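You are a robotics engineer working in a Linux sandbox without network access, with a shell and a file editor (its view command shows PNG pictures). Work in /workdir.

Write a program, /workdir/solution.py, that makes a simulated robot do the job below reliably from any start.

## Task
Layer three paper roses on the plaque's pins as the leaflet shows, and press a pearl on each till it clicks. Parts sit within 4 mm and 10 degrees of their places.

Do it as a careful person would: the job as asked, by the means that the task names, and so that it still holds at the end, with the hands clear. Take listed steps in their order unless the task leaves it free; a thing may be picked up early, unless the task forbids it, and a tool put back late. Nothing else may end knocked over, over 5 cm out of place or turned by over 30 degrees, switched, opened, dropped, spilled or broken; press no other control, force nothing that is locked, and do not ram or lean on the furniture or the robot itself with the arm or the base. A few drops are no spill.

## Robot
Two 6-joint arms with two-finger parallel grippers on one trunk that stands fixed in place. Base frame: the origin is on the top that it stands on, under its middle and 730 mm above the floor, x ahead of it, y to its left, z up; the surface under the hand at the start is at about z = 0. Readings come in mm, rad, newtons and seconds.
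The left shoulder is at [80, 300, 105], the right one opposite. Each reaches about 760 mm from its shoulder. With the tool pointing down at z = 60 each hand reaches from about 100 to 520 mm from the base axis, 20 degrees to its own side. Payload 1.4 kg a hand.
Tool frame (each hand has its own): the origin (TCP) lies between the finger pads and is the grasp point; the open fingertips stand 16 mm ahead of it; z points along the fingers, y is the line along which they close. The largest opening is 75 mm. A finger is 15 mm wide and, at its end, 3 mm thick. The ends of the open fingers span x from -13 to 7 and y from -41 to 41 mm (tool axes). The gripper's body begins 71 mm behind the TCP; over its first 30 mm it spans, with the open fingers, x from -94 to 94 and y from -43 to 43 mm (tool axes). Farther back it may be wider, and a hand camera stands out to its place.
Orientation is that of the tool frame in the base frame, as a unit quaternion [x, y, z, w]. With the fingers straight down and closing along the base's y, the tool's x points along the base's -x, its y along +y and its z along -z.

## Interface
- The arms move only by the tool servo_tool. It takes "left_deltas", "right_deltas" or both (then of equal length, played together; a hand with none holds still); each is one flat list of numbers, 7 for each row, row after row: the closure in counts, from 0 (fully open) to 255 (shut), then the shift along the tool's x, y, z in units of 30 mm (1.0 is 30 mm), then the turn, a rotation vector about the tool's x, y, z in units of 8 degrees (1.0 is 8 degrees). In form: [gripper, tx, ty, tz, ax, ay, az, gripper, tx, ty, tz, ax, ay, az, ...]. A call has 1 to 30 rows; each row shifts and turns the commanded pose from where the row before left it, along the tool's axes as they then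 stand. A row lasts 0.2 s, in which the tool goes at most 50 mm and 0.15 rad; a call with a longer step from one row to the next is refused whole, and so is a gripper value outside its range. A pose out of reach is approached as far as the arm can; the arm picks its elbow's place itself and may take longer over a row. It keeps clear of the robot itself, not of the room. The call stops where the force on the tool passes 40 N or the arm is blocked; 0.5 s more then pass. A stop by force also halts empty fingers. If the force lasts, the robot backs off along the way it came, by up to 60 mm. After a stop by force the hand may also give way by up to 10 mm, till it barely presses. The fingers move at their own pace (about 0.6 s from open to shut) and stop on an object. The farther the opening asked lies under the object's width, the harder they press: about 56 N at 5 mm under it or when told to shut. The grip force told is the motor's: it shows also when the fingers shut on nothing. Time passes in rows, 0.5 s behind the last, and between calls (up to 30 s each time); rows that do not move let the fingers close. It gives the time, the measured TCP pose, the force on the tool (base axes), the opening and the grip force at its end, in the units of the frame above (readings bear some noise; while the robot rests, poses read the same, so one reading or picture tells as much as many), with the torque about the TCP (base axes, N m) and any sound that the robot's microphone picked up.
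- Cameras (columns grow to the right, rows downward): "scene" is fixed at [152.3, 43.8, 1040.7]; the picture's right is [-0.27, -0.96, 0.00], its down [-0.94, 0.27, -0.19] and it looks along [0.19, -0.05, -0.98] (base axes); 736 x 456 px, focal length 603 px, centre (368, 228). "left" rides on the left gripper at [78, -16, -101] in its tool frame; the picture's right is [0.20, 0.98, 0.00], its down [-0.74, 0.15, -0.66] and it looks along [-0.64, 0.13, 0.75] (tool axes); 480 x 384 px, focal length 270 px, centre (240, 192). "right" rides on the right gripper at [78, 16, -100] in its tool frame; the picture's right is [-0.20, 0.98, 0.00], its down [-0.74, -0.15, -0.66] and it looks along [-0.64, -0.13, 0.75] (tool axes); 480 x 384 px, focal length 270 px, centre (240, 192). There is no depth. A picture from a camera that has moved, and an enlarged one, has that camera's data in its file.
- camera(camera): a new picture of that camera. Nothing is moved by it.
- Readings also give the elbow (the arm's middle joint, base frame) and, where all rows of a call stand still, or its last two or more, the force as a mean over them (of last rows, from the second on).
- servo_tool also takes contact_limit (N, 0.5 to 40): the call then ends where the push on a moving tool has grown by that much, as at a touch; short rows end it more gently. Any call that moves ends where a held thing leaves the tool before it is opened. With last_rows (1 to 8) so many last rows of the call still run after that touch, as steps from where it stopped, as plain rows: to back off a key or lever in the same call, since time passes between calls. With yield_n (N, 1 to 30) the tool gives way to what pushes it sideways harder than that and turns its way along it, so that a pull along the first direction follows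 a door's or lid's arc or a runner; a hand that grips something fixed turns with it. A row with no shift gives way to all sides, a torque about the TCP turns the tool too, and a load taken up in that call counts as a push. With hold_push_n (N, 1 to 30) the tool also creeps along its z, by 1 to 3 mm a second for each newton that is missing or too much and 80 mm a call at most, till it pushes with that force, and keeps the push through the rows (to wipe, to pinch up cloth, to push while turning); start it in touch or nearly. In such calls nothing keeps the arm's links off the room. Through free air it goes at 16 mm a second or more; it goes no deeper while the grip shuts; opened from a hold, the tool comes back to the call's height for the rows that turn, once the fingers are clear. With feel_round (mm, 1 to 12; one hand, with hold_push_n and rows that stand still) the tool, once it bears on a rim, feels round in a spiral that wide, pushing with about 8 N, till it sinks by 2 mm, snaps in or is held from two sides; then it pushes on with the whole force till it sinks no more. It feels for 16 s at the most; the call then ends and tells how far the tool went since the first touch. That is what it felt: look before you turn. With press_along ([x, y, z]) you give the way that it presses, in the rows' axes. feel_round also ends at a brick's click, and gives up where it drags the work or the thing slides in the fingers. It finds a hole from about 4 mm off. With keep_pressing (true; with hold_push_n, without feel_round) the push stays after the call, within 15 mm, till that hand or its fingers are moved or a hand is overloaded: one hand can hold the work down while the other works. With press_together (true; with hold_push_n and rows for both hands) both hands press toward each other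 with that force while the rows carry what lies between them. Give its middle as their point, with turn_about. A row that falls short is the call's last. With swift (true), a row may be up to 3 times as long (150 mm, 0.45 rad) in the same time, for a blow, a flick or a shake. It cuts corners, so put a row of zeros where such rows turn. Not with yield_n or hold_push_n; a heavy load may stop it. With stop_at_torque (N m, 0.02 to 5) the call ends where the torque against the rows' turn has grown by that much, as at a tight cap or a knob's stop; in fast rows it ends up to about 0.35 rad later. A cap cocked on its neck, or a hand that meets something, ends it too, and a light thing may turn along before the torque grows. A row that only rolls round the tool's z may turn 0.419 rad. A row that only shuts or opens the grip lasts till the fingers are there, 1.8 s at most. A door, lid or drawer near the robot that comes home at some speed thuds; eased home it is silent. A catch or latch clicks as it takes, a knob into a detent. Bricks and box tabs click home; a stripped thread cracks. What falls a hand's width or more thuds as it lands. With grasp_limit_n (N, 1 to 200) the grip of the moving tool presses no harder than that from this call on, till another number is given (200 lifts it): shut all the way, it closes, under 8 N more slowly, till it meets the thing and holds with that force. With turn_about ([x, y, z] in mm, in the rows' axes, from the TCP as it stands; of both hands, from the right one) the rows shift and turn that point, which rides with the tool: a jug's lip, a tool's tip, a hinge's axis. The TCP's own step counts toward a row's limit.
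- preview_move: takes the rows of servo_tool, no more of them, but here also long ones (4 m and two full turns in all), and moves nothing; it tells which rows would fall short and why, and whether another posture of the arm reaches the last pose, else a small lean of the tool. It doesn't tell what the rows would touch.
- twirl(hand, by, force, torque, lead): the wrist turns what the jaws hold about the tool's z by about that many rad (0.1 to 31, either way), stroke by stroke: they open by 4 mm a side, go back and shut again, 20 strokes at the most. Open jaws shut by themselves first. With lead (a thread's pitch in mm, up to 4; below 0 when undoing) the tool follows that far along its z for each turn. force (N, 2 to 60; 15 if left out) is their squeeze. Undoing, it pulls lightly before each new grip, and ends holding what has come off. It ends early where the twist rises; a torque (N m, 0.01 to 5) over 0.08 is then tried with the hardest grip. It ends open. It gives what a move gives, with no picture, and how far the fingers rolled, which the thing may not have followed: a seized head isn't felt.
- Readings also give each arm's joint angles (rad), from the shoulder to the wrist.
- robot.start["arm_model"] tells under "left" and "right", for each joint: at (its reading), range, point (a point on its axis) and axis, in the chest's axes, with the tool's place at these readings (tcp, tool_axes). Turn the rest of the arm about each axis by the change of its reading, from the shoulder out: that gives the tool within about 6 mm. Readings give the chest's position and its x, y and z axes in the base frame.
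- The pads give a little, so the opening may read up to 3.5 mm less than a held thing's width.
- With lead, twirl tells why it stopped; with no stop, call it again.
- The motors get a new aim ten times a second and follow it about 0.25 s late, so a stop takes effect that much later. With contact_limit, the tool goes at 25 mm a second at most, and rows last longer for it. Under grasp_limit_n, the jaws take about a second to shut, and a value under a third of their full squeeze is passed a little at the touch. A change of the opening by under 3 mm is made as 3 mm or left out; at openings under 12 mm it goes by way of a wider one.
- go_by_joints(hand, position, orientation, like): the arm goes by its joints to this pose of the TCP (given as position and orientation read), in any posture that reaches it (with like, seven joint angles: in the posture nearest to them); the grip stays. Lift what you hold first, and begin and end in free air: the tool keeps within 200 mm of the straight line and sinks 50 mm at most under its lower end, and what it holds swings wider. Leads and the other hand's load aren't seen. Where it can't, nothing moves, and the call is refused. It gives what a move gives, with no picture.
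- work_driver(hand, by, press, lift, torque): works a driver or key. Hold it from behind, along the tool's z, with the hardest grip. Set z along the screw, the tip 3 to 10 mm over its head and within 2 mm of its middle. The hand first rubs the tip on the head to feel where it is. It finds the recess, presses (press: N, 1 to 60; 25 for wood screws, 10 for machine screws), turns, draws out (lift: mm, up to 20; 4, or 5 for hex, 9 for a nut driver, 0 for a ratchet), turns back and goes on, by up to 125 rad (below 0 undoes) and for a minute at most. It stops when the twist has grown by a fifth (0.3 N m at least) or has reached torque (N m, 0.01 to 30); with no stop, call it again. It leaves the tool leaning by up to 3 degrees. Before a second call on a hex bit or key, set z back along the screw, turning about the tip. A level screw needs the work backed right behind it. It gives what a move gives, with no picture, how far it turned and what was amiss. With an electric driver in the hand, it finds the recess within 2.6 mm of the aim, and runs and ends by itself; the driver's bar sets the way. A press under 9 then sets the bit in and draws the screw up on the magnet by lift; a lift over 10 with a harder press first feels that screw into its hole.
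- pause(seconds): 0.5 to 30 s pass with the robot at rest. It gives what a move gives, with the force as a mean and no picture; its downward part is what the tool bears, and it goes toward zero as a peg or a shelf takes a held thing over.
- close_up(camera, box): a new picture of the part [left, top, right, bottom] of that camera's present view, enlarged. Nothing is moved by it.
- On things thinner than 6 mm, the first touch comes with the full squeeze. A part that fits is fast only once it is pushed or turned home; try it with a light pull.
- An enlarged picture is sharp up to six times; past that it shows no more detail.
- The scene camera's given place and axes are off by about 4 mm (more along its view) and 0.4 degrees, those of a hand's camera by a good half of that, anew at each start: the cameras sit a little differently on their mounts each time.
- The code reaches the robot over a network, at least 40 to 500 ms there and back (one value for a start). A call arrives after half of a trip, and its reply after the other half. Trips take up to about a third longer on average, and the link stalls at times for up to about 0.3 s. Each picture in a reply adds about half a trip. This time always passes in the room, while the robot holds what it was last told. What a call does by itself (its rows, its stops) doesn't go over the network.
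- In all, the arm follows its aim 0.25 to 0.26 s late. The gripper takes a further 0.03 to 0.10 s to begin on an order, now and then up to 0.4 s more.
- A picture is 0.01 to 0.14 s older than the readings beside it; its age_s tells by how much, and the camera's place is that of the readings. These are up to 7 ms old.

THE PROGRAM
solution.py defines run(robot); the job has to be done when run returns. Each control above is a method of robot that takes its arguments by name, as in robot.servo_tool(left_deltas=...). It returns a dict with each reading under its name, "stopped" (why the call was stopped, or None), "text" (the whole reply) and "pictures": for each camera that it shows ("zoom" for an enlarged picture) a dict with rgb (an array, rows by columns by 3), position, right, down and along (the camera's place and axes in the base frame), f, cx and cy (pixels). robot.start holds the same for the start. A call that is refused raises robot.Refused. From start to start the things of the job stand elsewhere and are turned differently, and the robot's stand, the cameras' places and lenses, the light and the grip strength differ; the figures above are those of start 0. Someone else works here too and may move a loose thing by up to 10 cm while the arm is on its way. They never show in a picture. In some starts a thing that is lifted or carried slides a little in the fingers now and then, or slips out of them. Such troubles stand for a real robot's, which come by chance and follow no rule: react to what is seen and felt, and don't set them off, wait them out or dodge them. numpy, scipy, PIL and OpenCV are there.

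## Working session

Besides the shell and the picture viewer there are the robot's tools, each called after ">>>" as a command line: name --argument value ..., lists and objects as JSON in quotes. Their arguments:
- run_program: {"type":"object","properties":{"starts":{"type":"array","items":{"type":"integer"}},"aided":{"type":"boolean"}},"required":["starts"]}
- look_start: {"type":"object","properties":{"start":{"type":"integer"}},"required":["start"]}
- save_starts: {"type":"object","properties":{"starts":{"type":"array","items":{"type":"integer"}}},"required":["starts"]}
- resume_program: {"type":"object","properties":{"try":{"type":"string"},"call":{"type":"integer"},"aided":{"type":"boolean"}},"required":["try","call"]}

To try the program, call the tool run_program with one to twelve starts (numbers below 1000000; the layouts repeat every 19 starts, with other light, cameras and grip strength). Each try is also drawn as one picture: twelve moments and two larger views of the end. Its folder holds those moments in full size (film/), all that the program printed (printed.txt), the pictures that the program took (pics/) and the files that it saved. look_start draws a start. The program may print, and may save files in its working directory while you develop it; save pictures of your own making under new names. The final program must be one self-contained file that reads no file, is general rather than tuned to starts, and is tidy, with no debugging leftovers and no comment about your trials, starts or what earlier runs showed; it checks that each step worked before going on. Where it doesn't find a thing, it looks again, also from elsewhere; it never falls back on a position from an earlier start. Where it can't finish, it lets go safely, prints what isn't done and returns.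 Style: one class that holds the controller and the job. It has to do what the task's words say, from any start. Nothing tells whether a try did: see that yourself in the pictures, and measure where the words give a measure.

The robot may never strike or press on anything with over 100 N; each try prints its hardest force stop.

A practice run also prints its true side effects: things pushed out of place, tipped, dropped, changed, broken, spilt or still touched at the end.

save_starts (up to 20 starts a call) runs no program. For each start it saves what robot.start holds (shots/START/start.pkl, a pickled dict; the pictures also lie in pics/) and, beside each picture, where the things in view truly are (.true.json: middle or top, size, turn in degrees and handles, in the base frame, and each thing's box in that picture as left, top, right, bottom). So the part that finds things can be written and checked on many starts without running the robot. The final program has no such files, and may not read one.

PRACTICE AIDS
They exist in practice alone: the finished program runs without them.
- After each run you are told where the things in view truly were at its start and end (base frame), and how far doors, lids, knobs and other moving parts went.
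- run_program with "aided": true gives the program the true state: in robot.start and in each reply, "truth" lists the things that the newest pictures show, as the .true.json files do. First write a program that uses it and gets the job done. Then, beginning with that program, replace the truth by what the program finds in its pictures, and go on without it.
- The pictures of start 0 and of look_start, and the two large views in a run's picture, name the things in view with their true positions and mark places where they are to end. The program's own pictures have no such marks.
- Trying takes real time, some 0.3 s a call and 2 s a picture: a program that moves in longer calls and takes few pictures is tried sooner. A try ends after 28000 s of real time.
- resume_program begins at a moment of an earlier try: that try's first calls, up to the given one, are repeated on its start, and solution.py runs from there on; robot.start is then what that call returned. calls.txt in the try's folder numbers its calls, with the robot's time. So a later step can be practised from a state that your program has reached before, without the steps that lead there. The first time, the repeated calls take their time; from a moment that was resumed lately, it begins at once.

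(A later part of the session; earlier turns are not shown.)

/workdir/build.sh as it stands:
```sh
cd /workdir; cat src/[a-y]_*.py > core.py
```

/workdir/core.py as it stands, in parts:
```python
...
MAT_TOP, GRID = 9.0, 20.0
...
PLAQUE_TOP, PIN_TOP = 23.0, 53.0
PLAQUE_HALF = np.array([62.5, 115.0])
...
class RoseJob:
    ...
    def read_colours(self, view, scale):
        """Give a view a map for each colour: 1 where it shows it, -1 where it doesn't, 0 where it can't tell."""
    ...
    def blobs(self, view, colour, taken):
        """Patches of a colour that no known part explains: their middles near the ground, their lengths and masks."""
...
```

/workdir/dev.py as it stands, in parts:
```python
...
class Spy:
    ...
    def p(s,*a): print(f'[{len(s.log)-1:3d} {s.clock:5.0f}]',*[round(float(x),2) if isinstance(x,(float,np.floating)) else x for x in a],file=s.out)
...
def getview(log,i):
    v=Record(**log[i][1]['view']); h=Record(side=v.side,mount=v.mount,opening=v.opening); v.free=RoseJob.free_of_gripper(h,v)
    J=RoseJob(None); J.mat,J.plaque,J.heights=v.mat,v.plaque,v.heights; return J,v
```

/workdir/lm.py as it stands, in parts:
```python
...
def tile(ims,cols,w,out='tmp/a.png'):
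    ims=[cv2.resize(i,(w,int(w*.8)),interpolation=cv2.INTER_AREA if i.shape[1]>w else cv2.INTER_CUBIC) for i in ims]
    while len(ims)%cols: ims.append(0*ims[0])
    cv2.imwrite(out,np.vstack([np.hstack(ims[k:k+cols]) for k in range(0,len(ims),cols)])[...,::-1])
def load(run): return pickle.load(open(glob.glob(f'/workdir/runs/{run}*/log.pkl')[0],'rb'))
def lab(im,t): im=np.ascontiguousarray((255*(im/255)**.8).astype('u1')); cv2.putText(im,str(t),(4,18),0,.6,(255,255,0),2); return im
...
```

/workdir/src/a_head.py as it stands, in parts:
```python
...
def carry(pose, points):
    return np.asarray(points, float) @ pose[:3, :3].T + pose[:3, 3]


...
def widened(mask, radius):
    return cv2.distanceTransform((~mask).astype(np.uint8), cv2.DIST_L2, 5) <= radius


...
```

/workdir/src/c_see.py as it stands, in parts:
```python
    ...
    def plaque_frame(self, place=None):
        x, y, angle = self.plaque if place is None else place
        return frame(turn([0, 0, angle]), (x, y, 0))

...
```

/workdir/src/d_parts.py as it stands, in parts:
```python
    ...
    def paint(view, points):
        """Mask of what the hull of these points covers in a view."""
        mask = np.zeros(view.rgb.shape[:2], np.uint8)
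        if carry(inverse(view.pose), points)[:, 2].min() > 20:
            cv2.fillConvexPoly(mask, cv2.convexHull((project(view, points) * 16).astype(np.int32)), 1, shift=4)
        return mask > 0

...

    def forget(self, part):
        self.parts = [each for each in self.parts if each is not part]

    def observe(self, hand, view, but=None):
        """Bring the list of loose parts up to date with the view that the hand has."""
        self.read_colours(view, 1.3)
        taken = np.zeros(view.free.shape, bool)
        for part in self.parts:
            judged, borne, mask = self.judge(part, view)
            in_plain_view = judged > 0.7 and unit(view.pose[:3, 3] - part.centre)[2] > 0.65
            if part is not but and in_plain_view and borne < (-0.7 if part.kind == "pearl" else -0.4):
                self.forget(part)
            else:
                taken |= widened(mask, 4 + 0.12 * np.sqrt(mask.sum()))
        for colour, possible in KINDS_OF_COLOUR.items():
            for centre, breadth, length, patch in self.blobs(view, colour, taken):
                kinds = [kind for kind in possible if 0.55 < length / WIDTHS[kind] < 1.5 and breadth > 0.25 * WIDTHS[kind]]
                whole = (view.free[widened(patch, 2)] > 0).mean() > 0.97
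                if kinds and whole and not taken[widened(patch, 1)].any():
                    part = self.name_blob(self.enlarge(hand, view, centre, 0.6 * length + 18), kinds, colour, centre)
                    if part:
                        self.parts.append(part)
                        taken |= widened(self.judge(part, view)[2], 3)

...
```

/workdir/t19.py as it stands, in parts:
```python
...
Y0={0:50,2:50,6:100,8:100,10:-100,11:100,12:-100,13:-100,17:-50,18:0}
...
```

```bash
cd /workdir; cat src/f_round.py src/g_hold.py src/y_tmp.py dev.py solution.py
```

```text
    # ---------------------------------------------------------------- looking round

    def round_foot(self, hand, radius, outward, height, lean):
        """Tool pose at a distance from the arm's foot, so many degrees to its own side."""
        heading = np.radians(outward) * (1 if hand.side == "left" else -1)
        place = self.foot(hand) + radius * np.array([np.cos(heading), np.sin(heading)])
        return pose_with(attitude(heading, np.radians(lean)), np.r_[place, height])

    @staticmethod
    def raised(pose, height):
        """A tool pose, lifted so that the fingertips are at least at this height."""
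        return nudged(pose, np.r_[0, 0, max(height - carry(pose, (0, 0, TIP))[2], 0), 0, 0, 0])

    def park(self, hand):
        if not hand.parked:
            self.go(hand, [self.raised(self.tool(hand), 120), self.round_foot(hand, 170, 20, 170, 15)])
            hand.parked = True

    def travel(self, hand, pose):
        """Take the tool up, over and down to a pose, with the other hand out of the way."""
        for other in self.hands.values():
            if other is not hand:
                self.park(other)
        hand.parked = False
        here = self.tool(hand)
        way = difference(pose, here)
        if np.hypot(*way[:2]) < 10 and np.linalg.norm(way[3:]) < 0.2:
            return self.go(hand, [pose])
        over = [self.raised(each, CLEAR_HEIGHT) for each in (here, pose) if carry(each, (0, 0, TIP))[2] < CLEAR_HEIGHT - 5]
        return self.go(hand, over + [pose])

    def calibrate(self, hand):
        """Learn an arm's errors over the mat, and tie the arm to the mat's middle. Gives the views."""
        views = [self.view_of(self.robot.start["pictures"][hand.side])]
        self.fit_mount(hand, views)
        self.locate(hand, views[0])
        for place in FIRST_LOOKS:
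            self.go(hand, [self.round_foot(hand, *place)])
            views.append(self.look(hand))
        self.park(hand)
        lines = np.round(np.vstack([view.on_grid for view in views]) / GRID).astype(int)
        if len(lines) < 200:
            raise RuntimeError("the mat is not in view")
        ahead = np.convolve(np.bincount(lines[:, 0].clip(0)), np.ones(int(2 * MAT_HALF[0] / GRID))).argmax()
        rows, counts = np.unique(lines[:, 1], return_counts=True)
        side = 1 if hand.side == "left" else -1
        last_lines = np.array([ahead, side * (side * rows[counts >= 8]).max()]) * GRID
        middle = last_lines - (MAT_HALF - GRID / 2) * (1, side)
        self.mat = middle if self.mat is None else self.mat
        hand.errors[18:20] += self.mat - middle
        hand.knows_mat = True
        for view in views:
            view.pose[:2, 3] += self.mat - middle
        return views

    def look_at(self, place, height=110.0):
        """Look at a place of the table from above, with the nearer hand; from higher up beyond the mat's ends."""
        hand = self.nearest_hand(place)
        radius = np.clip(self.distance(hand, place) - 30, 140, 430)
        outward = np.degrees(self.bearing(hand, place)) * (1 if hand.side == "left" else -1)
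        height += 25 * (abs(place[1] - self.mat[1]) > MAT_HALF[1] - 80)
        self.travel(hand, self.round_foot(hand, radius, np.clip(outward, -75, 75), height, -8 * (radius < 220)))
        if hand.opening < FULL_OPENING - 5:
            self.set_grip(hand, FULL_OPENING)
        return hand, self.look(hand)

    def search(self, is_found, near, rounds=3):
        """Look the table over, from near a place outward and then again from elsewhere, till something is found."""
        for offset, height in (((0, 0), 110), ((-60, 80), 140), ((10, -50), 105))[:rounds]:
            last = np.asarray(near[:2])
            places = [last, *(np.mgrid[-170:151:160, -400:401:160].reshape(2, -1).T + self.mat + offset)]
            while places and not is_found():
                hand = self.nearest_hand(last)
                cost = [np.linalg.norm(each - last) + np.linalg.norm(each - near[:2]) + 150 * (self.nearest_hand(each) is not hand)
                        for each in places]
                last = places.pop(int(np.argmin(cost)))
                self.observe(*self.look_at(last, height))
        return is_found()

    # ---------------------------------------------------------------- taking and setting down

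    def settle(self, hand, point, goal, sideways, upward, tries=4):
        """Bring a point of the tool to a goal, going by the arm's readings."""
        for _ in range(tries):
            place = carry(self.tool(hand), point)
            miss = goal - place
            if np.hypot(*miss[:2]) < sideways and abs(miss[2]) < upward:
                break
            self.shift(hand, place, miss * [1, 1, abs(miss[2]) > upward / 2])

    def inspect(self, hand, part):
        """Look closely at a part; False if it is gone or doesn't lie as was thought."""
        view = self.look(hand)
        self.observe(hand, view, part)
        centre, axis = part.centre, part.axis
        close = self.enlarge(hand, view, centre, WIDTHS[part.kind] / 2 + 16)
        self.read_colours(close, close.scale)
        for earlier in (part.sightings[-2:], []):
            part.sightings = earlier + [close]
            self.fit_part(part)
            if all(self.judge(part, each)[1] > 0.7 for each in part.sightings):
                break
        if not self.is_borne_out(part, close):
            self.forget(part)
            self.observe(hand, view)
            return False
        sure = part.axis[2] == 1 or part.kind == "pearl" or len(part.sightings) > 1
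        return sure and np.linalg.norm(part.centre - centre) < 6 and part.axis @ axis > 0.975

    def pick(self, plan):
        """Close the fingers on a part; False if that didn't work."""
        hand, part = plan.hand, plan.part
        width, before = WIDTHS[part.kind], part.centre
        self.travel(hand, nudged(plan.pose, np.r_[0, 0, 32, 0, 0, 0]))
        self.set_grip(hand, width + SPARE_OPENING)
        if not self.inspect(hand, part):
            return False
        plan.pose = nudged(plan.pose, np.r_[part.centre - before, 0, 0, 0])
        self.go(hand, [nudged(plan.pose, np.r_[0, 0, 1.5, 0, 0, 0])], 10)
        self.settle(hand, (0, 0, TIP), carry(plan.pose, (0, 0, TIP)), 1.3, 1.2)
        self.set_grip(hand, 0, 8, grasp_limit_n=SQUEEZE[part.kind])
        plan.pose, plan.width = self.tool(hand), hand.opening
        if -4 < hand.opening - width < (5 if part.kind == "pearl" else 2):
            return True
        self.let_go(hand, width + SPARE_OPENING)
        return False

    def let_go(self, hand, opening):
        """Open the fingers and lift them clear."""
        self.set_grip(hand, opening)
        self.go(hand, [nudged(self.tool(hand), np.r_[0, 0, 32, 0, 0, 0])], 15)

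    def put_down(self, plan):
        """Set the held part down on a free spot, and see how it lies there."""
        hand, part = plan.hand, plan.part
        held = inverse(plan.pose) @ frame(standing(part.axis), part.centre)
        pose = self.plan_put(plan, plan.end)
        self.forget(part)
        self.travel(hand, nudged(pose, np.r_[0, 0, 20, 0, 0, 0]))
        self.look(hand)
        self.go(hand, [nudged(pose, np.r_[0, 0, 1.5, 0, 0, 0])], 10)
        self.settle(hand, (0, 0, TIP), carry(pose, (0, 0, TIP)), 4.0, 1.0)
        self.lost_at = (self.tool(hand) @ held)[:3, 3]
        self.let_go(hand, WIDTHS[part.kind] + SPARE_OPENING)
        self.set_grip(hand, FULL_OPENING)
        self.observe(hand, self.look(hand))

    def __init__(self, robot):
        self.robot = robot
        self.hands = {side: self.new_hand(side) for side in SIDES} if robot else {}
        self.plaque = self.mat = None
        self.parts, self.heights = [], [0, 0, 0]
        self.skins = {kind: skin(kind) for kind in STEPS}
        self.random = np.random.default_rng(0)
import sys,pickle,time; sys.path.insert(0,'/workdir')
from core import *
np.set_printoptions(precision=2,suppress=True,linewidth=220)
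class Spy:
    def __init__(s,robot): s.r=robot; s.start=robot.start; s.Refused=robot.Refused; s.log=[('start',{},robot.start)]; s.out=open('out.txt','w',buffering=1); s.clock=0; s.tag=None; s.budget=400
    def __getattr__(s,n):
        def f(**k):
            if len(s.log)>s.budget: raise KeyboardInterrupt('budget')
            r=getattr(s.r,n)(**k); s.log.append((n,dict(k,tag=s.tag),r)); s.clock=r.get('clock',s.clock)
            extra=[l for l in r['text'].split('\n') if not l.startswith(('clock','left','right','chest'))]
            if n not in('camera','close_up') and (r['stopped'] or extra): s.p('   !!',n,r['stopped'],extra)
            return r
        return f
    def p(s,*a): print(f'[{len(s.log)-1:3d} {s.clock:5.0f}]',*[round(float(x),2) if isinstance(x,(float,np.floating)) else x for x in a],file=s.out)
    def save(s): pickle.dump(s.log,open('log.pkl','wb'))
rad=np.radians
def bearing(H,p): return np.arctan2(p[1]-H.points[0,1],p[0]-H.points[0,0])
def held(R,tip,off=(0,0,TIP)): return frame(R,np.asarray(tip,float)-R@off)
def desc(p): return f"{p.kind} {p.colour} {p.centre.round(1)} tilt {np.degrees(np.arccos(p.axis[2])):.0f} az {np.degrees(np.arctan2(p.axis[1],p.axis[0])):.0f} n{len(p.sightings)} q{np.round(getattr(p,'quality',0),2)}"
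def pdesc(J,pl):
    R=pl.pose[:3,:3]; return f"{pl.hand.side} head {np.degrees(np.arctan2(-R[0,1],R[1,1])):.0f} (bear {np.degrees(J.bearing(pl.hand,pl.part.centre)):.0f} r {J.distance(pl.hand,pl.part.centre):.0f}) lean {np.degrees(pl.lean):.0f} end {None if pl.end is None else round(np.degrees(pl.end))} crowd {J.crowding(pl.pose[None],pl.part)[0]:.1f}"

class Dev(RoseJob):
    def stash(s,v,**k):
        s.robot.log[-1][1]['view']={**{a:b for a,b in vars(v).items() if a not in('free','maps','on_grid')},'grid':len(getattr(v,'on_grid',())),'mat':s.mat,'plaque':s.plaque,'heights':list(s.heights),**k}; v.call=len(s.robot.log)-1
    def look(s,h):
        v=super().look(h); s.stash(v,tool=s.tool(h),mount=h.mount,opening=h.opening); return v
    def enlarge(s,h,v,p,r):
        z=super().enlarge(h,v,p,r); s.stash(z,point=p,tool=s.tool(h),mount=h.mount,opening=h.opening); return z
    def name_blob(s,close,kinds,colour,centre):
        r=super().name_blob(close,kinds,colour,centre)
        if r is None: s.robot.p('   unnamed',kinds,colour,centre.round())
        return r
def getview(log,i):
    v=Record(**log[i][1]['view']); h=Record(side=v.side,mount=v.mount,opening=v.opening); v.free=RoseJob.free_of_gripper(h,v)
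    J=RoseJob(None); J.mat,J.plaque,J.heights=v.mat,v.plaque,v.heights; return J,v
import sys; sys.path.insert(0,'/workdir')
from dev import *
def run(robot):
    S=Spy(robot); J=Dev(S); S.budget=330; J.lost_at=np.array([400.,0]); p=S.p
    try: body(S,J,p)
    except BaseException:
        import traceback; p(traceback.format_exc())
    finally: S.save()
def body(S,J,p):
    V=J.calibrate(J.hands['left'])+J.calibrate(J.hands['right'])
    J.plaque=J.find_plaque(V); H,v=J.look_at(J.plaque[:2]); p('mat',J.mat,'plaque',J.track_plaque(v),J.plaque,v.plaque_fit)
    J.search(lambda:len(J.parts)>=15,J.mat+[0,400],1)
    p('found',len(J.parts),[sum(q.kind==k for q in J.parts) for k in STEPS])
    pickle.dump((J.mat,J.plaque,[(q.kind,q.colour,q.centre,q.axis,q.sightings[0].rgb) for q in J.parts]),open('map.pkl','wb'))
    for index in (0,2):
        for attempt in range(8):
            if not any(q.kind=='pearl' for q in J.parts): p('search',J.search(lambda:any(q.kind=='pearl' for q in J.parts),J.lost_at,1))
            q=max([q for q in J.parts if q.kind=='pearl'],key=lambda q:(q.axis[2]>.9,q.centre[1]*(1-index)))
            pl=J.plan(q,index); p('PLAN',desc(q),'|',pdesc(J,pl)); ok=J.pick(pl); p('pick',ok,desc(q),pl.hand.opening)
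            if not ok: continue
            H=pl.hand; v=J.look(H); z=J.enlarge(H,v,q.centre,15); p('tip z',carry(J.tool(H),(0,0,TIP))[2])
            if pl.end is not None:
                J.put_down(pl); p('put',J.lost_at,[desc(q) for q in J.parts if np.linalg.norm(q.centre-J.lost_at)<40]); continue
            J.read_colours(z,z.scale); q.sightings=[z]; J.fit_part(q); base=carry(inverse(J.tool(H)),q.centre-7*q.axis); p('held',desc(q),'base in tool',base)
            base[1]=0; J.forget(q)
            J.travel(H,J.over_pin(H,index,pl.lean,base,6))
            for k in range(6):
                v=J.look(H); ok=J.track_plaque(v); e=J.pin(index)+3*UP-carry(J.tool(H),base); p(' fine',e,ok,v.plaque_fit)
                if np.hypot(*e[:2])<.4 and abs(e[2])<1.5: break
                J.settle(H,base,J.pin(index)+3*UP,.3,1.5,3)
            J.enlarge(H,v,carry(J.tool(H),base)+5*UP,15)
            F=lambda:S.log[-1][2][H.side+'_contact_force']
            for k in range(5):
                X=carry(J.tool(H),base); J.shift(H,X,np.r_[J.pin(index)[:2]-X[:2],-2.5]); p('  down',carry(J.tool(H),base)-J.pin(index),F())
                if k in(2,4): v=J.look(H); J.track_plaque(v); J.enlarge(H,v,carry(J.tool(H),base)+5*UP,15); p('  seen',carry(J.tool(H),base)-J.pin(index))
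            if index==0:
                J.set_grip(H,0,4,grasp_limit_n=50)
            else:
                J.let_go(H,24); v=J.look(H); J.enlarge(H,v,J.pin(index),15); J.set_grip(H,0,6,grasp_limit_n=50); base=np.array([1.5,0,TIP+18])
                J.go(H,[J.over_pin(H,index,0,base,3)],10); J.look(H); J.settle(H,base,J.pin(index)+3*UP,.6,1.5); J.go(H,[J.over_pin(H,index,0,base,-4)],5)
            a0=H.aim.copy(); Jm=J.chain(H,H.joints)[1]; d=np.linalg.solve(Jm,[0,0,-1,0,0,0])
            for k in range(1,12):
                r=J.play_aims(H,[a0+d*3*k]*3); p('  press',3*k,carry(J.tool(H),base)-J.pin(index),F(),(H.aim-H.joints)*1000)
                if 'click' in r['text'] or r['stopped'] or abs(F()[2])>32: break
            v=J.look(H); J.enlarge(H,v,carry(J.tool(H),base)+5*UP,15); p('  seen',carry(J.tool(H),base)-J.pin(index))
            J.play_aims(H,[a0]*3); J.let_go(H,26); J.heights[index]=5; v=J.look(H); J.enlarge(H,v,J.pin(index),15)
            break
    # resync test
    J.travel(H,pose_with(attitude(0,0),np.r_[J.plaque[:2]+[-30,0],35])); J.look(H); a0=H.aim.copy(); d=np.linalg.solve(J.chain(H,H.joints)[1],[0,0,-1,0,0,0])
    def wig(tag):
        a=H.aim.copy(); out=[]; u=np.linalg.solve(J.chain(H,H.joints)[1],[0,0,1,0,0,0])
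        for s in (1,-1): J.play_aims(H,[a+40*u+s*.06]*6); out.append(H.aim-H.joints)
        J.play_aims(H,[a]*3); p(tag,'mid',np.mean(out,0)*1000)
    wig('before')
    r=J.play_aims(H,[a0+d*8*k for k in range(1,5)],contact_limit=6); p('stop',r['stopped'],r[H.side+'_position'],J.chain(H,H.aim)[0][:3,3]); H.aim=H.joints.copy(); wig('after stop')
    goal=H.joints+30*np.linalg.solve(J.chain(H,H.joints)[1],[0,0,1,0,0,0]); P=J.chain(H,goal)[0]
    r=J.note(S.go_by_joints(hand=H.side,position=P[:3,3].tolist(),orientation=Rotation.from_matrix(P[:3,:3]).as_quat().tolist(),like=np.insert(goal,2,0).tolist())); p('gbj',(goal-H.joints)*1000,H.opening); H.aim=goal; wig('after gbj')
    J.park(H)
```

```bash
cd /workdir; cat runs/011_start14/solution.py; cat t25.py t26.py lm.py rp.py
```

```text
import sys; sys.path.insert(0,'/workdir')
from dev import *
def run(robot):
    S=Spy(robot); J=RoseJob(S); p=S.p
    try: body(S,J,p)
    finally: S.save()
def body(S,J,p):
    H=J.hands['right']; J.fit_mount(H,[J.view_of(S.start['pictures']['right'])])
    V=[J.look(H)]
    for ps,th,P in ((20,0,(380,-200,110)),(60,20,(340,-120,110)),(-20,15,(400,-200,80)),(35,0,(342,-72,90))):
        J.go(H,[held(attitude(rad(ps),rad(th)),P)]); v=J.look(H); V.append(v); p('at',carry(J.tool(H),[0,0,TIP])-P,len(v.on_grid))
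    J.plaque=J.find_plaque(V); p(J.plaque); ok=J.track_plaque(v); p(ok,v.plaque_fit,J.plaque); O=np.r_[np.round((J.plaque[:2]-[330,0])/10)*10,0]
    def fine(pt_tool,target,tol=.4,n=8,look=False):
        for i in range(n):
            if look: v=J.look(H); ok=J.track_plaque(v)
            P=carry(J.tool(H),pt_tool); e=target()-P
            p('  fine',e,(ok,v.plaque_fit,len(v.on_grid),J.plaque) if look else '',np.round(H.friction[:,[1,3,4]]*1000).ravel())
            if np.hypot(*e[:2])<tol and abs(e[2])<1: break
            J.shift(H,P,e)
    for name,P,D,pin,off in (('leaf',(455,-190),58,2,(0,0)),('large',(343,-278),47,2,(1.2,0)),('medium',(269,-215),36,2,(0,2.0)),('small',(377,-220),25,2,(0,0))):
        P=np.r_[P,9.]+O; R=attitude(bearing(H,P)+rad(10),0); p(name)
        J.set_grip(H,min(75,D+16),grasp_limit_n=4)
        J.go(H,[held(R,P+[0,0,70]),held(R,P+[0,0,25])]); v=J.look(H); z=J.enlarge(H,v,P+[0,0,8],D/2+6)
        u,q=J.find_ring(z,P+[0,0,4.5],UP,2.55,4); P=on_level(z,u,13.5)-[0,0,4.5]; p('hole',P-O,q)
        J.go(H,[held(R,P+[0,0,5])],10); v=J.look(H)
        fine([0,0,TIP],lambda:P+[0,0,4],.8,4)
        r=J.set_grip(H,0,rows=8,grasp_limit_n=4); p('closed',H.opening,r['right_grip_force'])
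        v=J.look(H); z=J.enlarge(H,v,P+[0,0,8],D/2+6); u,q=J.find_ring(z,P+[0,0,4.5],UP,2.55,4); X=on_level(z,u,13.5); hole=carry(inverse(J.tool(H)),X); p('hole in tool',hole,q,X-O)
        tgt=lambda h:J.pin(pin)+[*off,4.5+h]
        R2=attitude(bearing(H,J.pin(pin)),0)
        J.go(H,[held(R,P+[0,0,70]),held(R2,tgt(20),hole),held(R2,tgt(6),hole)]); p('opening',H.opening)
        v=J.look(H); X=carry(J.tool(H),hole); z=J.enlarge(H,v,X,D/2+6); u,q=J.find_ring(z,X,UP,2.55,4); p('hole shift px',u-project(z,X),q,z.focal)
        fine(hole,lambda:tgt(2),.35,8,True)
        for k in range(4):
            X=carry(J.tool(H),hole); J.shift(H,X,np.r_[tgt(0)[:2]-X[:2],-3.]); p('  down',carry(J.tool(H),hole)-tgt(0),S.log[-1][2]['right_contact_force'])
        v=J.look(H); J.track_plaque(v); X=carry(J.tool(H),hole); z=J.enlarge(H,v,X,D/2+6); u,q=J.find_ring(z,X,UP,2.55,4); p('in: ',X-tgt(0),'hole shift px',u-project(z,X),q,J.plaque)
        J.set_grip(H,min(75,D+8),rows=3); v=J.look(H); z=J.enlarge(H,v,J.pin(pin)-[0,0,15],35)
        J.go(H,[held(R2,tgt(30),hole)]); v=J.look(H); J.track_plaque(v); z=J.enlarge(H,v,J.pin(pin)-[0,0,15],35); p('plaque',J.plaque)
from rp import *
import importlib.util
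ims=[]
for st,miss in ((10,[(569,-273,9),(498,139,16)]),(18,[(492,109,16),(565,-30,9)])):
    log=pickle.load(open(f'runs/013_start{st}/log.pkl','rb')); S=Replay(log); J=RoseJob(S)
    nb=J.name_blob; ob=J.observe
    def name_blob(close,kinds,colour,centre):
        r=nb(close,kinds,colour,centre)
        if r is None: print('   unnamed',S.i,kinds,colour,centre.round()); ims.append(lab(close.rgb,f'{st} {S.i}'))
        return r
    def observe(hand,view,but=None):
        i=S.i; before=list(J.parts); ob(hand,view,but)
        for q in before:
            if not any(q is e for e in J.parts): print('   forgot',i,desc(q),np.round(J.judge(q,view)[:2],2))
        for m in miss:
            px=project(view,np.array(m,float))
            if sample(view.free,px[None])[0]>.5:
                b=[(round(br),round(l),round(float((view.free[widened(pa,2)]>0).mean()),2)) for c,br,l,pa in J.blobs(view,'yellow',np.zeros(view.free.shape,bool)) if np.linalg.norm(c-m)<20]
                print(st,i,m,'steep',unit(view.pose[:3,3]-m)[2].round(2),b)
    J.name_blob=name_blob; J.observe=observe
    V=J.calibrate(J.hands['left'])+J.calibrate(J.hands['right'])
    J.plaque=J.find_plaque(V); H,v=J.look_at(J.plaque[:2]); J.track_plaque(v)
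    J.search(lambda:len(J.parts)>=15 or S.i>130,J.mat+[0,400])
tile(ims[:18],6,300)
from rp import *
ims=[]
for st in (18,0):
    log=pickle.load(open(f'runs/013_start{st}/log.pkl','rb')); S=Replay(log); J=RoseJob(S)
    V=J.calibrate(J.hands['left'])+J.calibrate(J.hands['right'])
    J.plaque=J.find_plaque(V); print(J.plaque); H,v=J.look_at(J.plaque[:2]); J.track_plaque(v); print(J.plaque,v.plaque_fit)
    im=cv2.resize(v.rgb,None,fx=3,fy=3,interpolation=cv2.INTER_CUBIC)
    for pl,c in ((J.plaque,(255,0,0)),(np.r_[J.mat-[50,0],0],(0,200,0))):
        pts,_=J.plaque_outline(v,pl)
        for u in project(v,carry(J.plaque_frame(pl),pts)): cv2.circle(im,tuple(((u+.5)*3-.5).round().astype(int)),1,c,-1)
    ims.append(im[:760])
cv2.imwrite('tmp/a.png',np.vstack(ims)[...,::-1])
import sys,pickle,numpy as np,cv2,glob
def tile(ims,cols,w,out='tmp/a.png'):
    ims=[cv2.resize(i,(w,int(w*.8)),interpolation=cv2.INTER_AREA if i.shape[1]>w else cv2.INTER_CUBIC) for i in ims]
    while len(ims)%cols: ims.append(0*ims[0])
    cv2.imwrite(out,np.vstack([np.hstack(ims[k:k+cols]) for k in range(0,len(ims),cols)])[...,::-1])
def load(run): return pickle.load(open(glob.glob(f'/workdir/runs/{run}*/log.pkl')[0],'rb'))
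def lab(im,t): im=np.ascontiguousarray((255*(im/255)**.8).astype('u1')); cv2.putText(im,str(t),(4,18),0,.6,(255,255,0),2); return im
if __name__=='__main__':
    log=load(sys.argv[1])
    tile([lab(list(log[int(i)][2]['pictures'].values())[0]['rgb'],i) for i in sys.argv[4:]],int(sys.argv[2]),int(sys.argv[3]))
from dev import *
from lm import *
class Replay:
    class Refused(Exception): pass
    def __init__(s,log): s.log=log; s.i=0; s.start=log[0][2]; s.tag=None
    def __getattr__(s,n):
        def f(**k):
            s.i+=1
            assert s.log[s.i][0]==n,(s.i,n,s.log[s.i][0])
            return s.log[s.i][2]
        return f
```

```bash
cd /workdir; sh build.sh; ls runs | tail -8; cat > t27.py <<'E'
from dev import *
from lm import *
import sys
# statistics of white blobs in the wide views of run 013
rows=[]; ims=[]
for st in (0,10,11,18):
    log=load(f'013_start{st}')
    n=0
    for i,(nm,k,r) in enumerate(log):
        if nm=='camera' and 'view' in k and k['view']['plaque'] is not None:
            J,v=getview(log,i); J.read_colours(v,1.3); n+=1
            if n>40: break
            for c,b,l,patch in J.blobs(v,'white',np.zeros(v.free.shape,bool)):
                if .55<l/14<1.5 and b>3.5 and (v.free[widened(patch,2)]>0).mean()>.97:
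                    u=np.argwhere(patch).mean(0)[::-1].round().astype(int)
                    im=cv2.copyMakeBorder(v.rgb,24,24,30,30,0)[u[1]:u[1]+48,u[0]:u[0]+60]
                    lv=np.log(v.rgb.astype(float)+4)
                    ring=widened(patch,6)&~widened(patch,3)
                    con=np.median(lv[patch].mean(1))-np.median(lv[ring].mean(1))
                    bl=np.median(lv[patch][:,2]-lv[patch][:,0])-np.median(lv[ring][:,2]-lv[ring][:,0])
                    rows.append((st,i,*c,b,l,con,bl,(v.maps['white'][ring]>0).mean())); ims.append(im)
    del log
pickle.dump((rows,ims),open('tmp/wb.pkl','wb')); print(len(rows))
E
python t27.py
```

```text
012_start18
012_start2
012_start6
012_start8
013_start0
013_start10
013_start11
013_start18
0
```

```bash
cd /workdir; python - <<'E'
from dev import *
from lm import *
for r in ('013_start0','012_start18'):
    log=load(r); print(len(log),[(i,n,list(k)) for i,(n,k,r) in enumerate(log)][30:36])
E
ls -la runs/013_start*/ tmp | head -80
```

```text
240 [(30, 'camera', ['camera', 'tag']), (31, 'close_up', ['camera', 'box', 'tag']), (32, 'servo_tool', ['left_deltas', 'tag']), (33, 'camera', ['camera', 'tag']), (34, 'servo_tool', ['left_deltas', 'tag']), (35, 'camera', ['camera', 'tag'])]
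55 [(30, 'close_up', ['camera', 'box', 'tag']), (31, 'servo_tool', ['left_deltas', 'tag']), (32, 'camera', ['camera', 'tag']), (33, 'close_up', ['camera', 'box', 'tag']), (34, 'servo_tool', ['left_deltas', 'tag']), (35, 'camera', ['camera', 'tag'])]
runs/013_start0/:
total 77696
drwxr-xr-x  4 agent agent     4096 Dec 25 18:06 .
drwxr-xr-x 31 agent agent     4096 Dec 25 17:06 ..
-rw-r--r--  1 agent agent    43099 Jan  1  1970 calls.txt
drwxr-xr-x  2 agent agent     4096 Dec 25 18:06 film
-rw-r--r--  1 agent agent  1716351 Jan  1  1970 film.png
-rw-r--r--  1 agent agent 69391322 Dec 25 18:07 log.pkl
-rw-r--r--  1 agent agent  8297164 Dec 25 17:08 map.pkl
-rw-r--r--  1 agent agent     6488 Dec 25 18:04 out.txt
drwxr-xr-x  2 agent agent    69632 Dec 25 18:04 pics
-rw-r--r--  1 agent agent        0 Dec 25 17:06 printed.txt
-rw-r--r--  1 agent agent     4337 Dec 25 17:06 solution.py

runs/013_start10/:
total 60240
drwxr-xr-x  4 agent agent     4096 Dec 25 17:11 .
drwxr-xr-x 31 agent agent     4096 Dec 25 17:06 ..
-rw-r--r--  1 agent agent     3388 Jan  1  1970 calls.txt
drwxr-xr-x  2 agent agent     4096 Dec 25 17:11 film
-rw-r--r--  1 agent agent  1766768 Jan  1  1970 film.png
-rw-r--r--  1 agent agent 52682734 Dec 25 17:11 log.pkl
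-rw-r--r--  1 agent agent  7190918 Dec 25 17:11 map.pkl
-rw-r--r--  1 agent agent     1688 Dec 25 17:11 out.txt
drwxr-xr-x  2 agent agent    12288 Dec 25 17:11 pics
-rw-r--r--  1 agent agent        0 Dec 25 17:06 printed.txt
-rw-r--r--  1 agent agent     4337 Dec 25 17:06 solution.py

runs/013_start11/:
total 39672
drwxr-xr-x  4 agent agent     4096 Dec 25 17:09 .
drwxr-xr-x 31 agent agent     4096 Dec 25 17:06 ..
-rw-r--r--  1 agent agent     1754 Jan  1  1970 calls.txt
drwxr-xr-x  2 agent agent     4096 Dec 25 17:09 film
-rw-r--r--  1 agent agent  1841920 Jan  1  1970 film.png
-rw-r--r--  1 agent agent 30448405 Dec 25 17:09 log.pkl
-rw-r--r--  1 agent agent  8297164 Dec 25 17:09 map.pkl
-rw-r--r--  1 agent agent     2080 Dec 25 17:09 out.txt
drwxr-xr-x  2 agent agent     4096 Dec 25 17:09 pics
-rw-r--r--  1 agent agent        0 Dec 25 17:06 printed.txt
-rw-r--r--  1 agent agent     4337 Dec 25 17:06 solution.py

runs/013_start18/:
total 64096
drwxr-xr-x  4 agent agent     4096 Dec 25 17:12 .
drwxr-xr-x 31 agent agent     4096 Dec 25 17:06 ..
-rw-r--r--  1 agent agent     3569 Jan  1  1970 calls.txt
drwxr-xr-x  2 agent agent     4096 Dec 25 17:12 film
-rw-r--r--  1 agent agent  1833908 Jan  1  1970 film.png
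-rw-r--r--  1 agent agent 56564777 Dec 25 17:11 log.pkl
-rw-r--r--  1 agent agent  7190918 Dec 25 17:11 map.pkl
-rw-r--r--  1 agent agent     1691 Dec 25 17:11 out.txt
drwxr-xr-x  2 agent agent    12288 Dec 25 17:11 pics
-rw-r--r--  1 agent agent        0 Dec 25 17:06 printed.txt
-rw-r--r--  1 agent agent     4337 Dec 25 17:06 solution.py

tmp:
total 648972
drwxr-xr-x 2 agent agent      4096 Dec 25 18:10 .
drwxr-xr-x 9 agent agent      4096 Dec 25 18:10 ..
-rw-r--r-- 1 agent agent  21026946 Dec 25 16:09 V.pkl
-rw-r--r-- 1 agent agent 291087034 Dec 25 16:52 V12.pkl
-rw-r--r-- 1 agent agent 291087034 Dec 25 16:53 V12b.pkl
-rw-r--r-- 1 agent agent  21027216 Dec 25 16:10 V2.pkl
-rw-r--r-- 1 agent agent   2093736 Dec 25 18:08 a.png
-rw-r--r-- 1 agent agent   1699603 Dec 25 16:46 b.png
-rw-r--r-- 1 agent agent  23782087 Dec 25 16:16 fing.pkl
-rw-r--r-- 1 agent agent      2253 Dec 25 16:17 fing2.pkl
-rw-r--r-- 1 agent agent   2926888 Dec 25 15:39 h.png
-rw-r--r-- 1 agent agent      3391 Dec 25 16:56 o1
-rw-r--r-- 1 agent agent      4044 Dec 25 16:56 o2
-rw-r--r-- 1 agent agent   1918539 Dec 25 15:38 sc0.png
-rw-r--r-- 1 agent agent   2098001 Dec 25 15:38 sc1.png
-rw-r--r-- 1 agent agent   2091480 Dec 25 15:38 sc2.png
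-rw-r--r-- 1 agent agent   2065538 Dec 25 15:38 sc3.png
-rw-r--r-- 1 agent agent   1581370 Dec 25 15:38 sc4.png
-rw-r--r-- 1 agent agent        18 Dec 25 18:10 wb.pkl
```

```bash
cd /workdir; cat t22.py | head -40; cat t21.py | head -30; python - <<'E'
from dev import *
V=pickle.load(open('tmp/V12b.pkl','rb')); print(type(V),len(V))
k=list(V)[0] if isinstance(V,dict) else 0
print(k,type(V[k]),len(V[k]))
print([type(x) for x in V[k]])
E
```

```text
from rp import *
from t19 import Y0
D=pickle.load(open('tmp/V12b.pkl','rb'))
ims=[]
for st in [int(a) for a in sys.argv[1:]]:
    V,T,H,sc=D[st]; J=RoseJob(None); J.hands=H; J.mat=np.array([280 if st==6 else 380,Y0[st]],float); J.plaque=np.r_[J.mat-[50,0],0]
    for v in V:
        if hasattr(v,'zoom'):
            z=v.zoom; _,name,c,tilt=v.tag; c=np.array(c); h=H[v.side]; h.opening=75
            z.scale=z.focal/np.linalg.norm(c-z.pose[:3,3]); z.free=J.free_of_gripper(h,z)
            k=v.focal/z.focal; l,t=(v.centre+.5-(z.centre+.5)*k).round().astype(int); r,b=l+int(480*k),t+int(384*k)
            gain=np.median(z.rgb,(0,1))/np.median(v.rgb[t:b,l:r],(0,1)); z.mat_colour=v.mat_colour*gain
            kind=[k for k in STEPS if k in name][0]; col='white' if kind=='pearl' else [k for k in ('green',)+ROSES if k in name][0]
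            t0=time.time(); J.read_colours(z,z.scale); p=Record(kind=kind,colour=col,centre=c+[1.5,-1,0],axis=UP,sightings=[z]); J.fit_part(p); ok=J.is_borne_out(p,z)
            e=p.centre+p.axis*(2 if kind=='pearl' else 0)-c
            print(st,kind,col,f'tilt {np.degrees(np.arccos(p.axis[2])):.0f}/{tilt} az {np.degrees(np.arctan2(p.axis[1],p.axis[0])):.0f}',e.round(1),ok,np.round(p.quality,2),f'gain {gain.mean():.2f} {time.time()-t0:.1f}s')
            im=z.rgb.copy()
            for cc,m in (((255,0,0),J.judge(p,z)[2]),((0,255,0),z.maps[col]>0),((0,0,255),(z.maps['yellow']>0)&(kind=='pearl'))):
                cv2.drawContours(im,cv2.findContours(m.astype('u1'),cv2.RETR_LIST,cv2.CHAIN_APPROX_NONE)[0],-1,cc,2)
            ims.append(lab(im,f'{st} {np.degrees(np.arccos(p.axis[2])):.0f}/{tilt}'))
tile(ims,7,270)
from rp import *
D=pickle.load(open('tmp/V12b.pkl','rb'))
C=dict(green=(0,255,0),teal=(0,255,255),pink=(255,0,255),yellow=(255,200,0),white=(255,255,255))
ims=[]
for a in sys.argv[1:]:
    st,call=map(int,a.split(':')); v=[v for v in D[st][0] if v.call==call][0]
    m=RoseJob.colours(v); im=(v.rgb*0.35).astype('u1')
    for k in m: im[m[k]]=C[k]
    ims+= [lab(v.rgb,a+' '+str(v.mat_colour.round())),im]
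tile(ims,4,480)
<class 'dict'> 10
0 <class 'tuple'> 4
[<class 'list'>, <class 'list'>, <class 'dict'>, <class 'dict'>]
```

```bash
cd /workdir; cat > t27.py <<'E'
from rp import *
from t19 import Y0
D=pickle.load(open('tmp/V12b.pkl','rb'))
rows=[]; ims=[]
for st in D:
    V,T,H,sc=D[st]; J=RoseJob(None); J.hands=H; J.mat=np.array([280 if st==6 else 380,Y0[st]],float); J.plaque=np.r_[J.mat-[50,0],0]
    P=[np.array(v.tag[2]) for v in V if hasattr(v,'zoom') and 'pearl' in v.tag[1]]
    for v in V[1:]:
        if not hasattr(v,'mat_colour'): continue
        J.read_colours(v,1.3)
        for c,b,l,patch in J.blobs(v,'white',np.zeros(v.free.shape,bool)):
            if .55<l/14<1.5 and b>3.5 and (v.free[widened(patch,2)]>0).mean()>.97:
                u=np.argwhere(patch).mean(0)[::-1].round().astype(int)
                im=cv2.copyMakeBorder(v.rgb,24,24,30,30,0)[u[1]:u[1]+48,u[0]:u[0]+60]
                lv=np.log(v.rgb.astype(float)+4)
                ring=widened(patch,6)&~widened(patch,3)
                con=np.median(lv[patch].mean(1))-np.median(lv[ring].mean(1))
                bl=np.median(lv[patch][:,2]-lv[patch][:,0])-np.median(lv[ring][:,2]-lv[ring][:,0])
                real=min([np.linalg.norm(c[:2]-p[:2]) for p in P] or [99])<12
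                rows.append((st,real,*c,b,l,con,bl,(v.maps['white'][ring]>0).mean())); ims.append(im)
pickle.dump((rows,ims),open('tmp/wb.pkl','wb')); R=np.array(rows); print(len(rows),R[:,1].sum())
for real in (1,0): print(np.percentile(R[R[:,1]==real][:,5:],[0,5,25,50,75,95,100],axis=0))
E
python t27.py
```

```text
288 112.0
[[ 3.86  8.29  0.49 -0.01  0.  ]
 [ 6.91 10.84  0.69  0.12  0.  ]
 [ 9.06 14.07  0.81  0.16  0.  ]
 [10.63 15.26  0.9   0.2   0.  ]
 [12.43 15.87  0.98  0.28  0.  ]
 [14.21 17.17  1.11  0.39  0.  ]
 [15.5  18.95  1.29  0.41  0.09]]
[[ 3.51  7.9  -0.26 -0.13  0.  ]
 [ 3.64  8.51 -0.03 -0.01  0.  ]
 [ 4.58 10.5   0.03  0.02  0.  ]
 [ 6.06 13.07  0.09  0.04  0.  ]
 [ 7.93 15.48  0.43  0.12  0.04]
 [11.7  19.3   0.9   0.24  0.13]
 [16.07 20.72  1.22  0.44  0.3 ]]
```

```bash
cd /workdir; python - <<'E'
from rp import *
rows,ims=pickle.load(open('tmp/wb.pkl','rb'))
o=[lab(cv2.resize(im,(150,120),interpolation=cv2.INTER_CUBIC),f'{r[0]} {r[5]:.0f} {r[7]:.1f}') for r,im in zip(rows,ims) if not r[1] and r[7]>.4 and r[5]>6.5]
print(len(o)); tile(o,10,150)
E
```

```text
16
```

View /workdir/tmp/a.png

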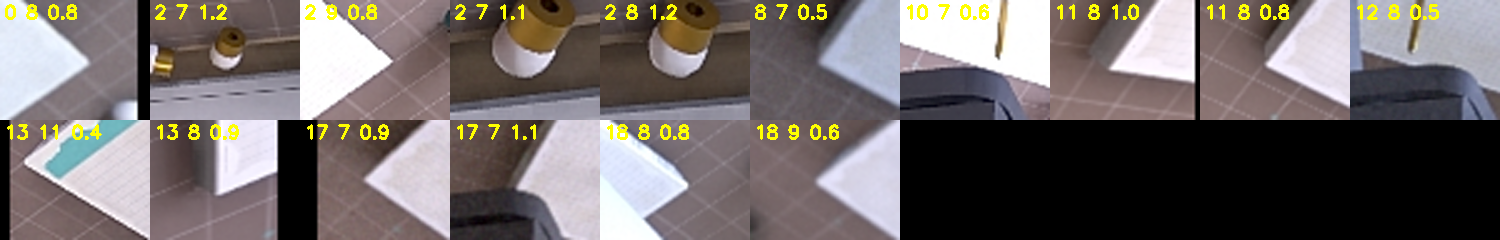

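```bash
cd /workdir; python - <<'E'
s=open('src/d_parts.py').read()
s=s.replace('''                if kinds and whole and not taken[widened(patch, 1)].any():
''','''                if kinds and whole and not taken[widened(patch, 1)].any() and (colour != "white" or self.stands_out(view, patch)):
''')
s=s.replace('''    def forget(self, part):''','''    def stands_out(self, view, patch):
        """Whether a white patch is neither glare nor a corner of the plaque."""
        corners = [(*(PLAQUE_HALF * (x, y)), z) for x in (-1, 1) for y in (-1, 1) for z in (MAT_TOP, PLAQUE_TOP)]
        on_plaque = self.paint(view, carry(self.plaque_frame(), corners))[patch].mean() > 0.5
        return not on_plaque and np.median(view.rgb[patch]) > 1.55 * np.median(view.rgb[widened(patch, 6) & ~widened(patch, 3)])

    def forget(self, part):''')
open('src/d_parts.py','w').write(s)
E
sh build.sh; python -c "import core"
```

```text
(no output)
```

>>> run_program --starts '[0,11,18]'

```text
start 0: the program ran to its end; ended at 519 s after 330 calls; force stops 0; side effects: none; picture: runs/014_start0/film.png
truly, at the start (base frame, mm): green leaf layer middle [537.0, 308.0, 16.0], turned 82.0 degrees; green leaf layer middle [245.0, -120.0, 16.0], turned -76.0 degrees; green leaf layer middle [509.0, -179.0, 16.0], turned 47.0 degrees; large pink petal layer middle [297.0, -294.0, 16.0], turned -161.0 degrees; large yellow petal layer middle [202.0, 199.0, 8.0], turned -14.0 degrees; large teal petal layer middle [348.0, 222.0, 16.0], turned -129.0 degrees; medium pink petal layer middle [532.0, 214.0, 16.0], turned -20.0 degrees; medium yellow petal layer middle [213.0, 92.0, 12.0], turned -54.0 degrees; medium teal petal layer middle [358.0, 305.0, 16.0],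 turned 12.0 degrees; small pink petal layer middle [497.0, -79.0, 16.0], turned -170.0 degrees; small yellow petal layer middle [443.0, 249.0, 16.0], turned 72.0 degrees; small teal petal layer middle [393.0, -162.0, 16.0], turned 145.0 degrees; pearl cap middle [449.0, 158.0, 16.0], turned -16.0 degrees; pearl cap middle [347.0, -123.0, 16.0], turned 122.0 degrees; pearl cap middle [423.0, 104.0, 16.0], turned 19.0 degrees; teal t-shirt middle [338.0, -450.0, 33.0], its own corners (two of the hem, then the upper outer ends) [[259.0, -397.0, 2.0], [434.0, -377.0, 5.0], [405.0, -445.0, 1.0], [316.0, -453.0, 1.0]], the middle of its top edge [402.0, -467.0, 2.0], 18% lying open
truly, at the end (base frame, mm): green leaf layer middle [537.0, 308.0, 16.0], turned 82.0 degrees; green leaf layer middle [245.0, -120.0, 16.0], turned -76.0 degrees; green leaf layer middle [509.0, -179.0, 16.0], turned 47.0 degrees; large pink petal layer middle [297.0, -294.0, 16.0], turned -161.0 degrees; large teal petal layer middle [348.0, 222.0, 16.0], turned -129.0 degrees; medium pink petal layer middle [532.0, 214.0, 16.0], turned -20.0 degrees; medium yellow petal layer middle [212.0, 95.0, 11.0], turned -44.0 degrees; medium teal petal layer middle [361.0, 298.0, 16.0], turned 13.0 degrees; small yellow petal layer middle [443.0, 249.0, 16.0], turned 72.0 degrees; small teal petal layer middle [393.0, -162.0, 16.0], turned 145.0 degrees; pearl cap middle [283.0, 260.0, 18.0], turned 28.0 degrees; pearl cap middle [342.0, 122.0, 55.0], turned -99.0 degrees; pearl cap middle [342.0, -22.0, 56.0], turned 98.0 degrees; wall plaque middle [330.0, 50.0, 31.0], turned -90.0 degrees; brown project board middle [380.0, 50.0, 5.0], turned -90.0 degrees; teal t-shirt middle [338.0, -450.0,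 33.0], its own corners (two of the hem, then the upper outer ends) [[259.0, -397.0, 2.0], [434.0, -377.0, 5.0], [405.0, -445.0, 1.0], [316.0, -453.0, 1.0]], the middle of its top edge [402.0, -467.0, 2.0], 18% lying open

start 11: the program ran to its end; ended at 458 s after 290 calls; force stops 0; side effects: none; picture: runs/014_start11/film.png
truly, at the start (base frame, mm): green leaf layer middle [292.0, 303.0, 16.0], turned -154.0 degrees; green leaf layer middle [380.0, -192.0, 16.0], turned 10.0 degrees; green leaf layer middle [498.0, -40.0, 16.0], turned -46.0 degrees; large pink petal layer middle [473.0, -209.0, 16.0], turned -124.0 degrees; large yellow petal layer middle [481.0, 431.0, 16.0], turned -133.0 degrees; large teal petal layer middle [460.0, 295.0, 16.0], turned -176.0 degrees; medium pink petal layer middle [387.0, 278.0, 16.0], turned 157.0 degrees; medium yellow petal layer middle [210.0, 204.0, 11.0], turned 27.0 degrees; medium teal petal layer middle [261.0, 475.0, 16.0], turned -85.0 degrees; small pink petal layer middle [479.0, 114.0, 16.0], turned 45.0 degrees; small yellow petal layer middle [548.0, 243.0, 10.0], turned 93.0 degrees; small teal petal layer middle [391.0, -116.0, 16.0], turned 91.0 degrees; pearl cap middle [447.0, 70.0, 16.0], turned -141.0 degrees; pearl cap middle [507.0, 236.0, 16.0], turned -2.0 degrees; pearl cap middle [498.0, 180.0, 16.0], turned 31.0 degrees; teal t-shirt middle [338.0, -400.0, 33.0], its own corners (two of the hem, then the upper outer ends) [[259.0, -347.0, 2.0], [434.0, -327.0, 5.0], [405.0, -395.0, 1.0], [316.0, -403.0, 1.0]], the middle of its top edge [402.0, -417.0, 2.0], 18% lying open
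truly, at the end (base frame, mm): green leaf layer middle [292.0, 303.0, 16.0], turned -154.0 degrees; green leaf layer middle [380.0, -192.0, 16.0], turned 10.0 degrees; green leaf layer middle [498.0, -40.0, 16.0], turned -46.0 degrees; large pink petal layer middle [473.0, -209.0, 16.0], turned -124.0 degrees; large yellow petal layer middle [481.0, 431.0, 16.0], turned -133.0 degrees; large teal petal layer middle [460.0, 295.0, 16.0], turned -176.0 degrees; medium pink petal layer middle [387.0, 278.0, 16.0], turned 157.0 degrees; medium yellow petal layer middle [210.0, 204.0, 11.0], turned 27.0 degrees; medium teal petal layer middle [261.0, 475.0, 16.0], turned -85.0 degrees; small pink petal layer middle [479.0, 114.0, 16.0], turned 45.0 degrees; small yellow petal layer middle [548.0, 242.0, 10.0], turned 94.0 degrees; small teal petal layer middle [391.0, -116.0, 16.0], turned 91.0 degrees; pearl cap middle [342.0, 172.0, 55.0], turned 28.0 degrees; pearl cap middle [342.0, 28.0, 55.0], turned -19.0 degrees; pearl cap middle [500.0, 178.0, 16.0], turned -52.0 degrees; teal t-shirt middle [338.0, -400.0, 33.0], its own corners (two of the hem, then the upper outer ends) [[259.0, -347.0, 2.0], [434.0, -327.0, 5.0], [405.0, -395.0, 1.0], [316.0, -403.0, 1.0]], the middle of its top edge [402.0, -417.0, 2.0], 18% lying open

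start 18: the program ran to its end; ended at 326 s after 195 calls; force stops 0; side effects: none; picture: runs/014_start18/film.png
truly, at the start (base frame, mm): green leaf layer middle [441.0, 389.0, 12.0], turned -169.0 degrees; green leaf layer middle [201.0, -94.0, 8.0], turned -69.0 degrees; green leaf layer middle [476.0, -133.0, 16.0], turned 80.0 degrees; large pink petal layer middle [446.0, -262.0, 16.0], turned 86.0 degrees; large yellow petal layer middle [212.0, 330.0, 12.0], turned -108.0 degrees; large teal petal layer middle [496.0, 223.0, 16.0], turned -36.0 degrees; medium pink petal layer middle [374.0, 228.0, 16.0], turned 109.0 degrees; medium yellow petal layer middle [210.0, 70.0, 9.0], turned 69.0 degrees; medium teal petal layer middle [234.0, 159.0, 16.0], turned 43.0 degrees; small pink petal layer middle [526.0, 159.0, 16.0], turned -178.0 degrees; small yellow petal layer middle [482.0, 119.0, 16.0], turned -49.0 degrees; pearl cap middle [503.0, 12.0, 16.0], turned 104.0 degrees; pearl cap middle [425.0, 145.0, 16.0], turned 78.0 degrees; pearl cap middle [555.0, -20.0, 9.0], turned -5.0 degrees; wooden heart middle [499.0, -460.0, 9.0], turned -75.0 degrees; teal t-shirt middle [338.0, -500.0, 33.0], its own corners (two of the hem, then the upper outer ends) [[259.0, -447.0, 2.0], [434.0, -427.0, 5.0], [405.0, -495.0, 1.0], [316.0, -503.0, 1.0]], the middle of its top edge [402.0, -517.0, 2.0], 18% lying open
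truly, at the end (base frame, mm): green leaf layer middle [441.0, 390.0, 12.0], turned -169.0 degrees; green leaf layer middle [201.0, -94.0, 8.0], turned -69.0 degrees; green leaf layer middle [476.0, -133.0, 16.0], turned 80.0 degrees; large pink petal layer middle [446.0, -262.0, 16.0], turned 86.0 degrees; large yellow petal layer middle [210.0, 330.0, 11.0], turned -109.0 degrees; large teal petal layer middle [496.0, 223.0, 16.0], turned -36.0 degrees; medium pink petal layer middle [374.0, 228.0, 16.0], turned 109.0 degrees; medium yellow petal layer middle [210.0, 70.0, 9.0], turned 70.0 degrees; medium teal petal layer middle [234.0, 159.0, 16.0], turned 43.0 degrees; small pink petal layer middle [526.0, 159.0, 16.0], turned -178.0 degrees; small yellow petal layer middle [482.0, 119.0, 16.0], turned -49.0 degrees; small teal petal layer middle [497.0, -207.0, 16.0], turned -41.0 degrees; pearl cap middle [500.0, 11.0, 16.0], turned -173.0 degrees; pearl cap middle [345.0, 77.0, 55.0], turned 127.0 degrees; pearl cap middle [555.0, -20.0, 9.0], turned -5.0 degrees; brown project board middle [380.0, 0.0, 5.0], turned -90.0 degrees
```

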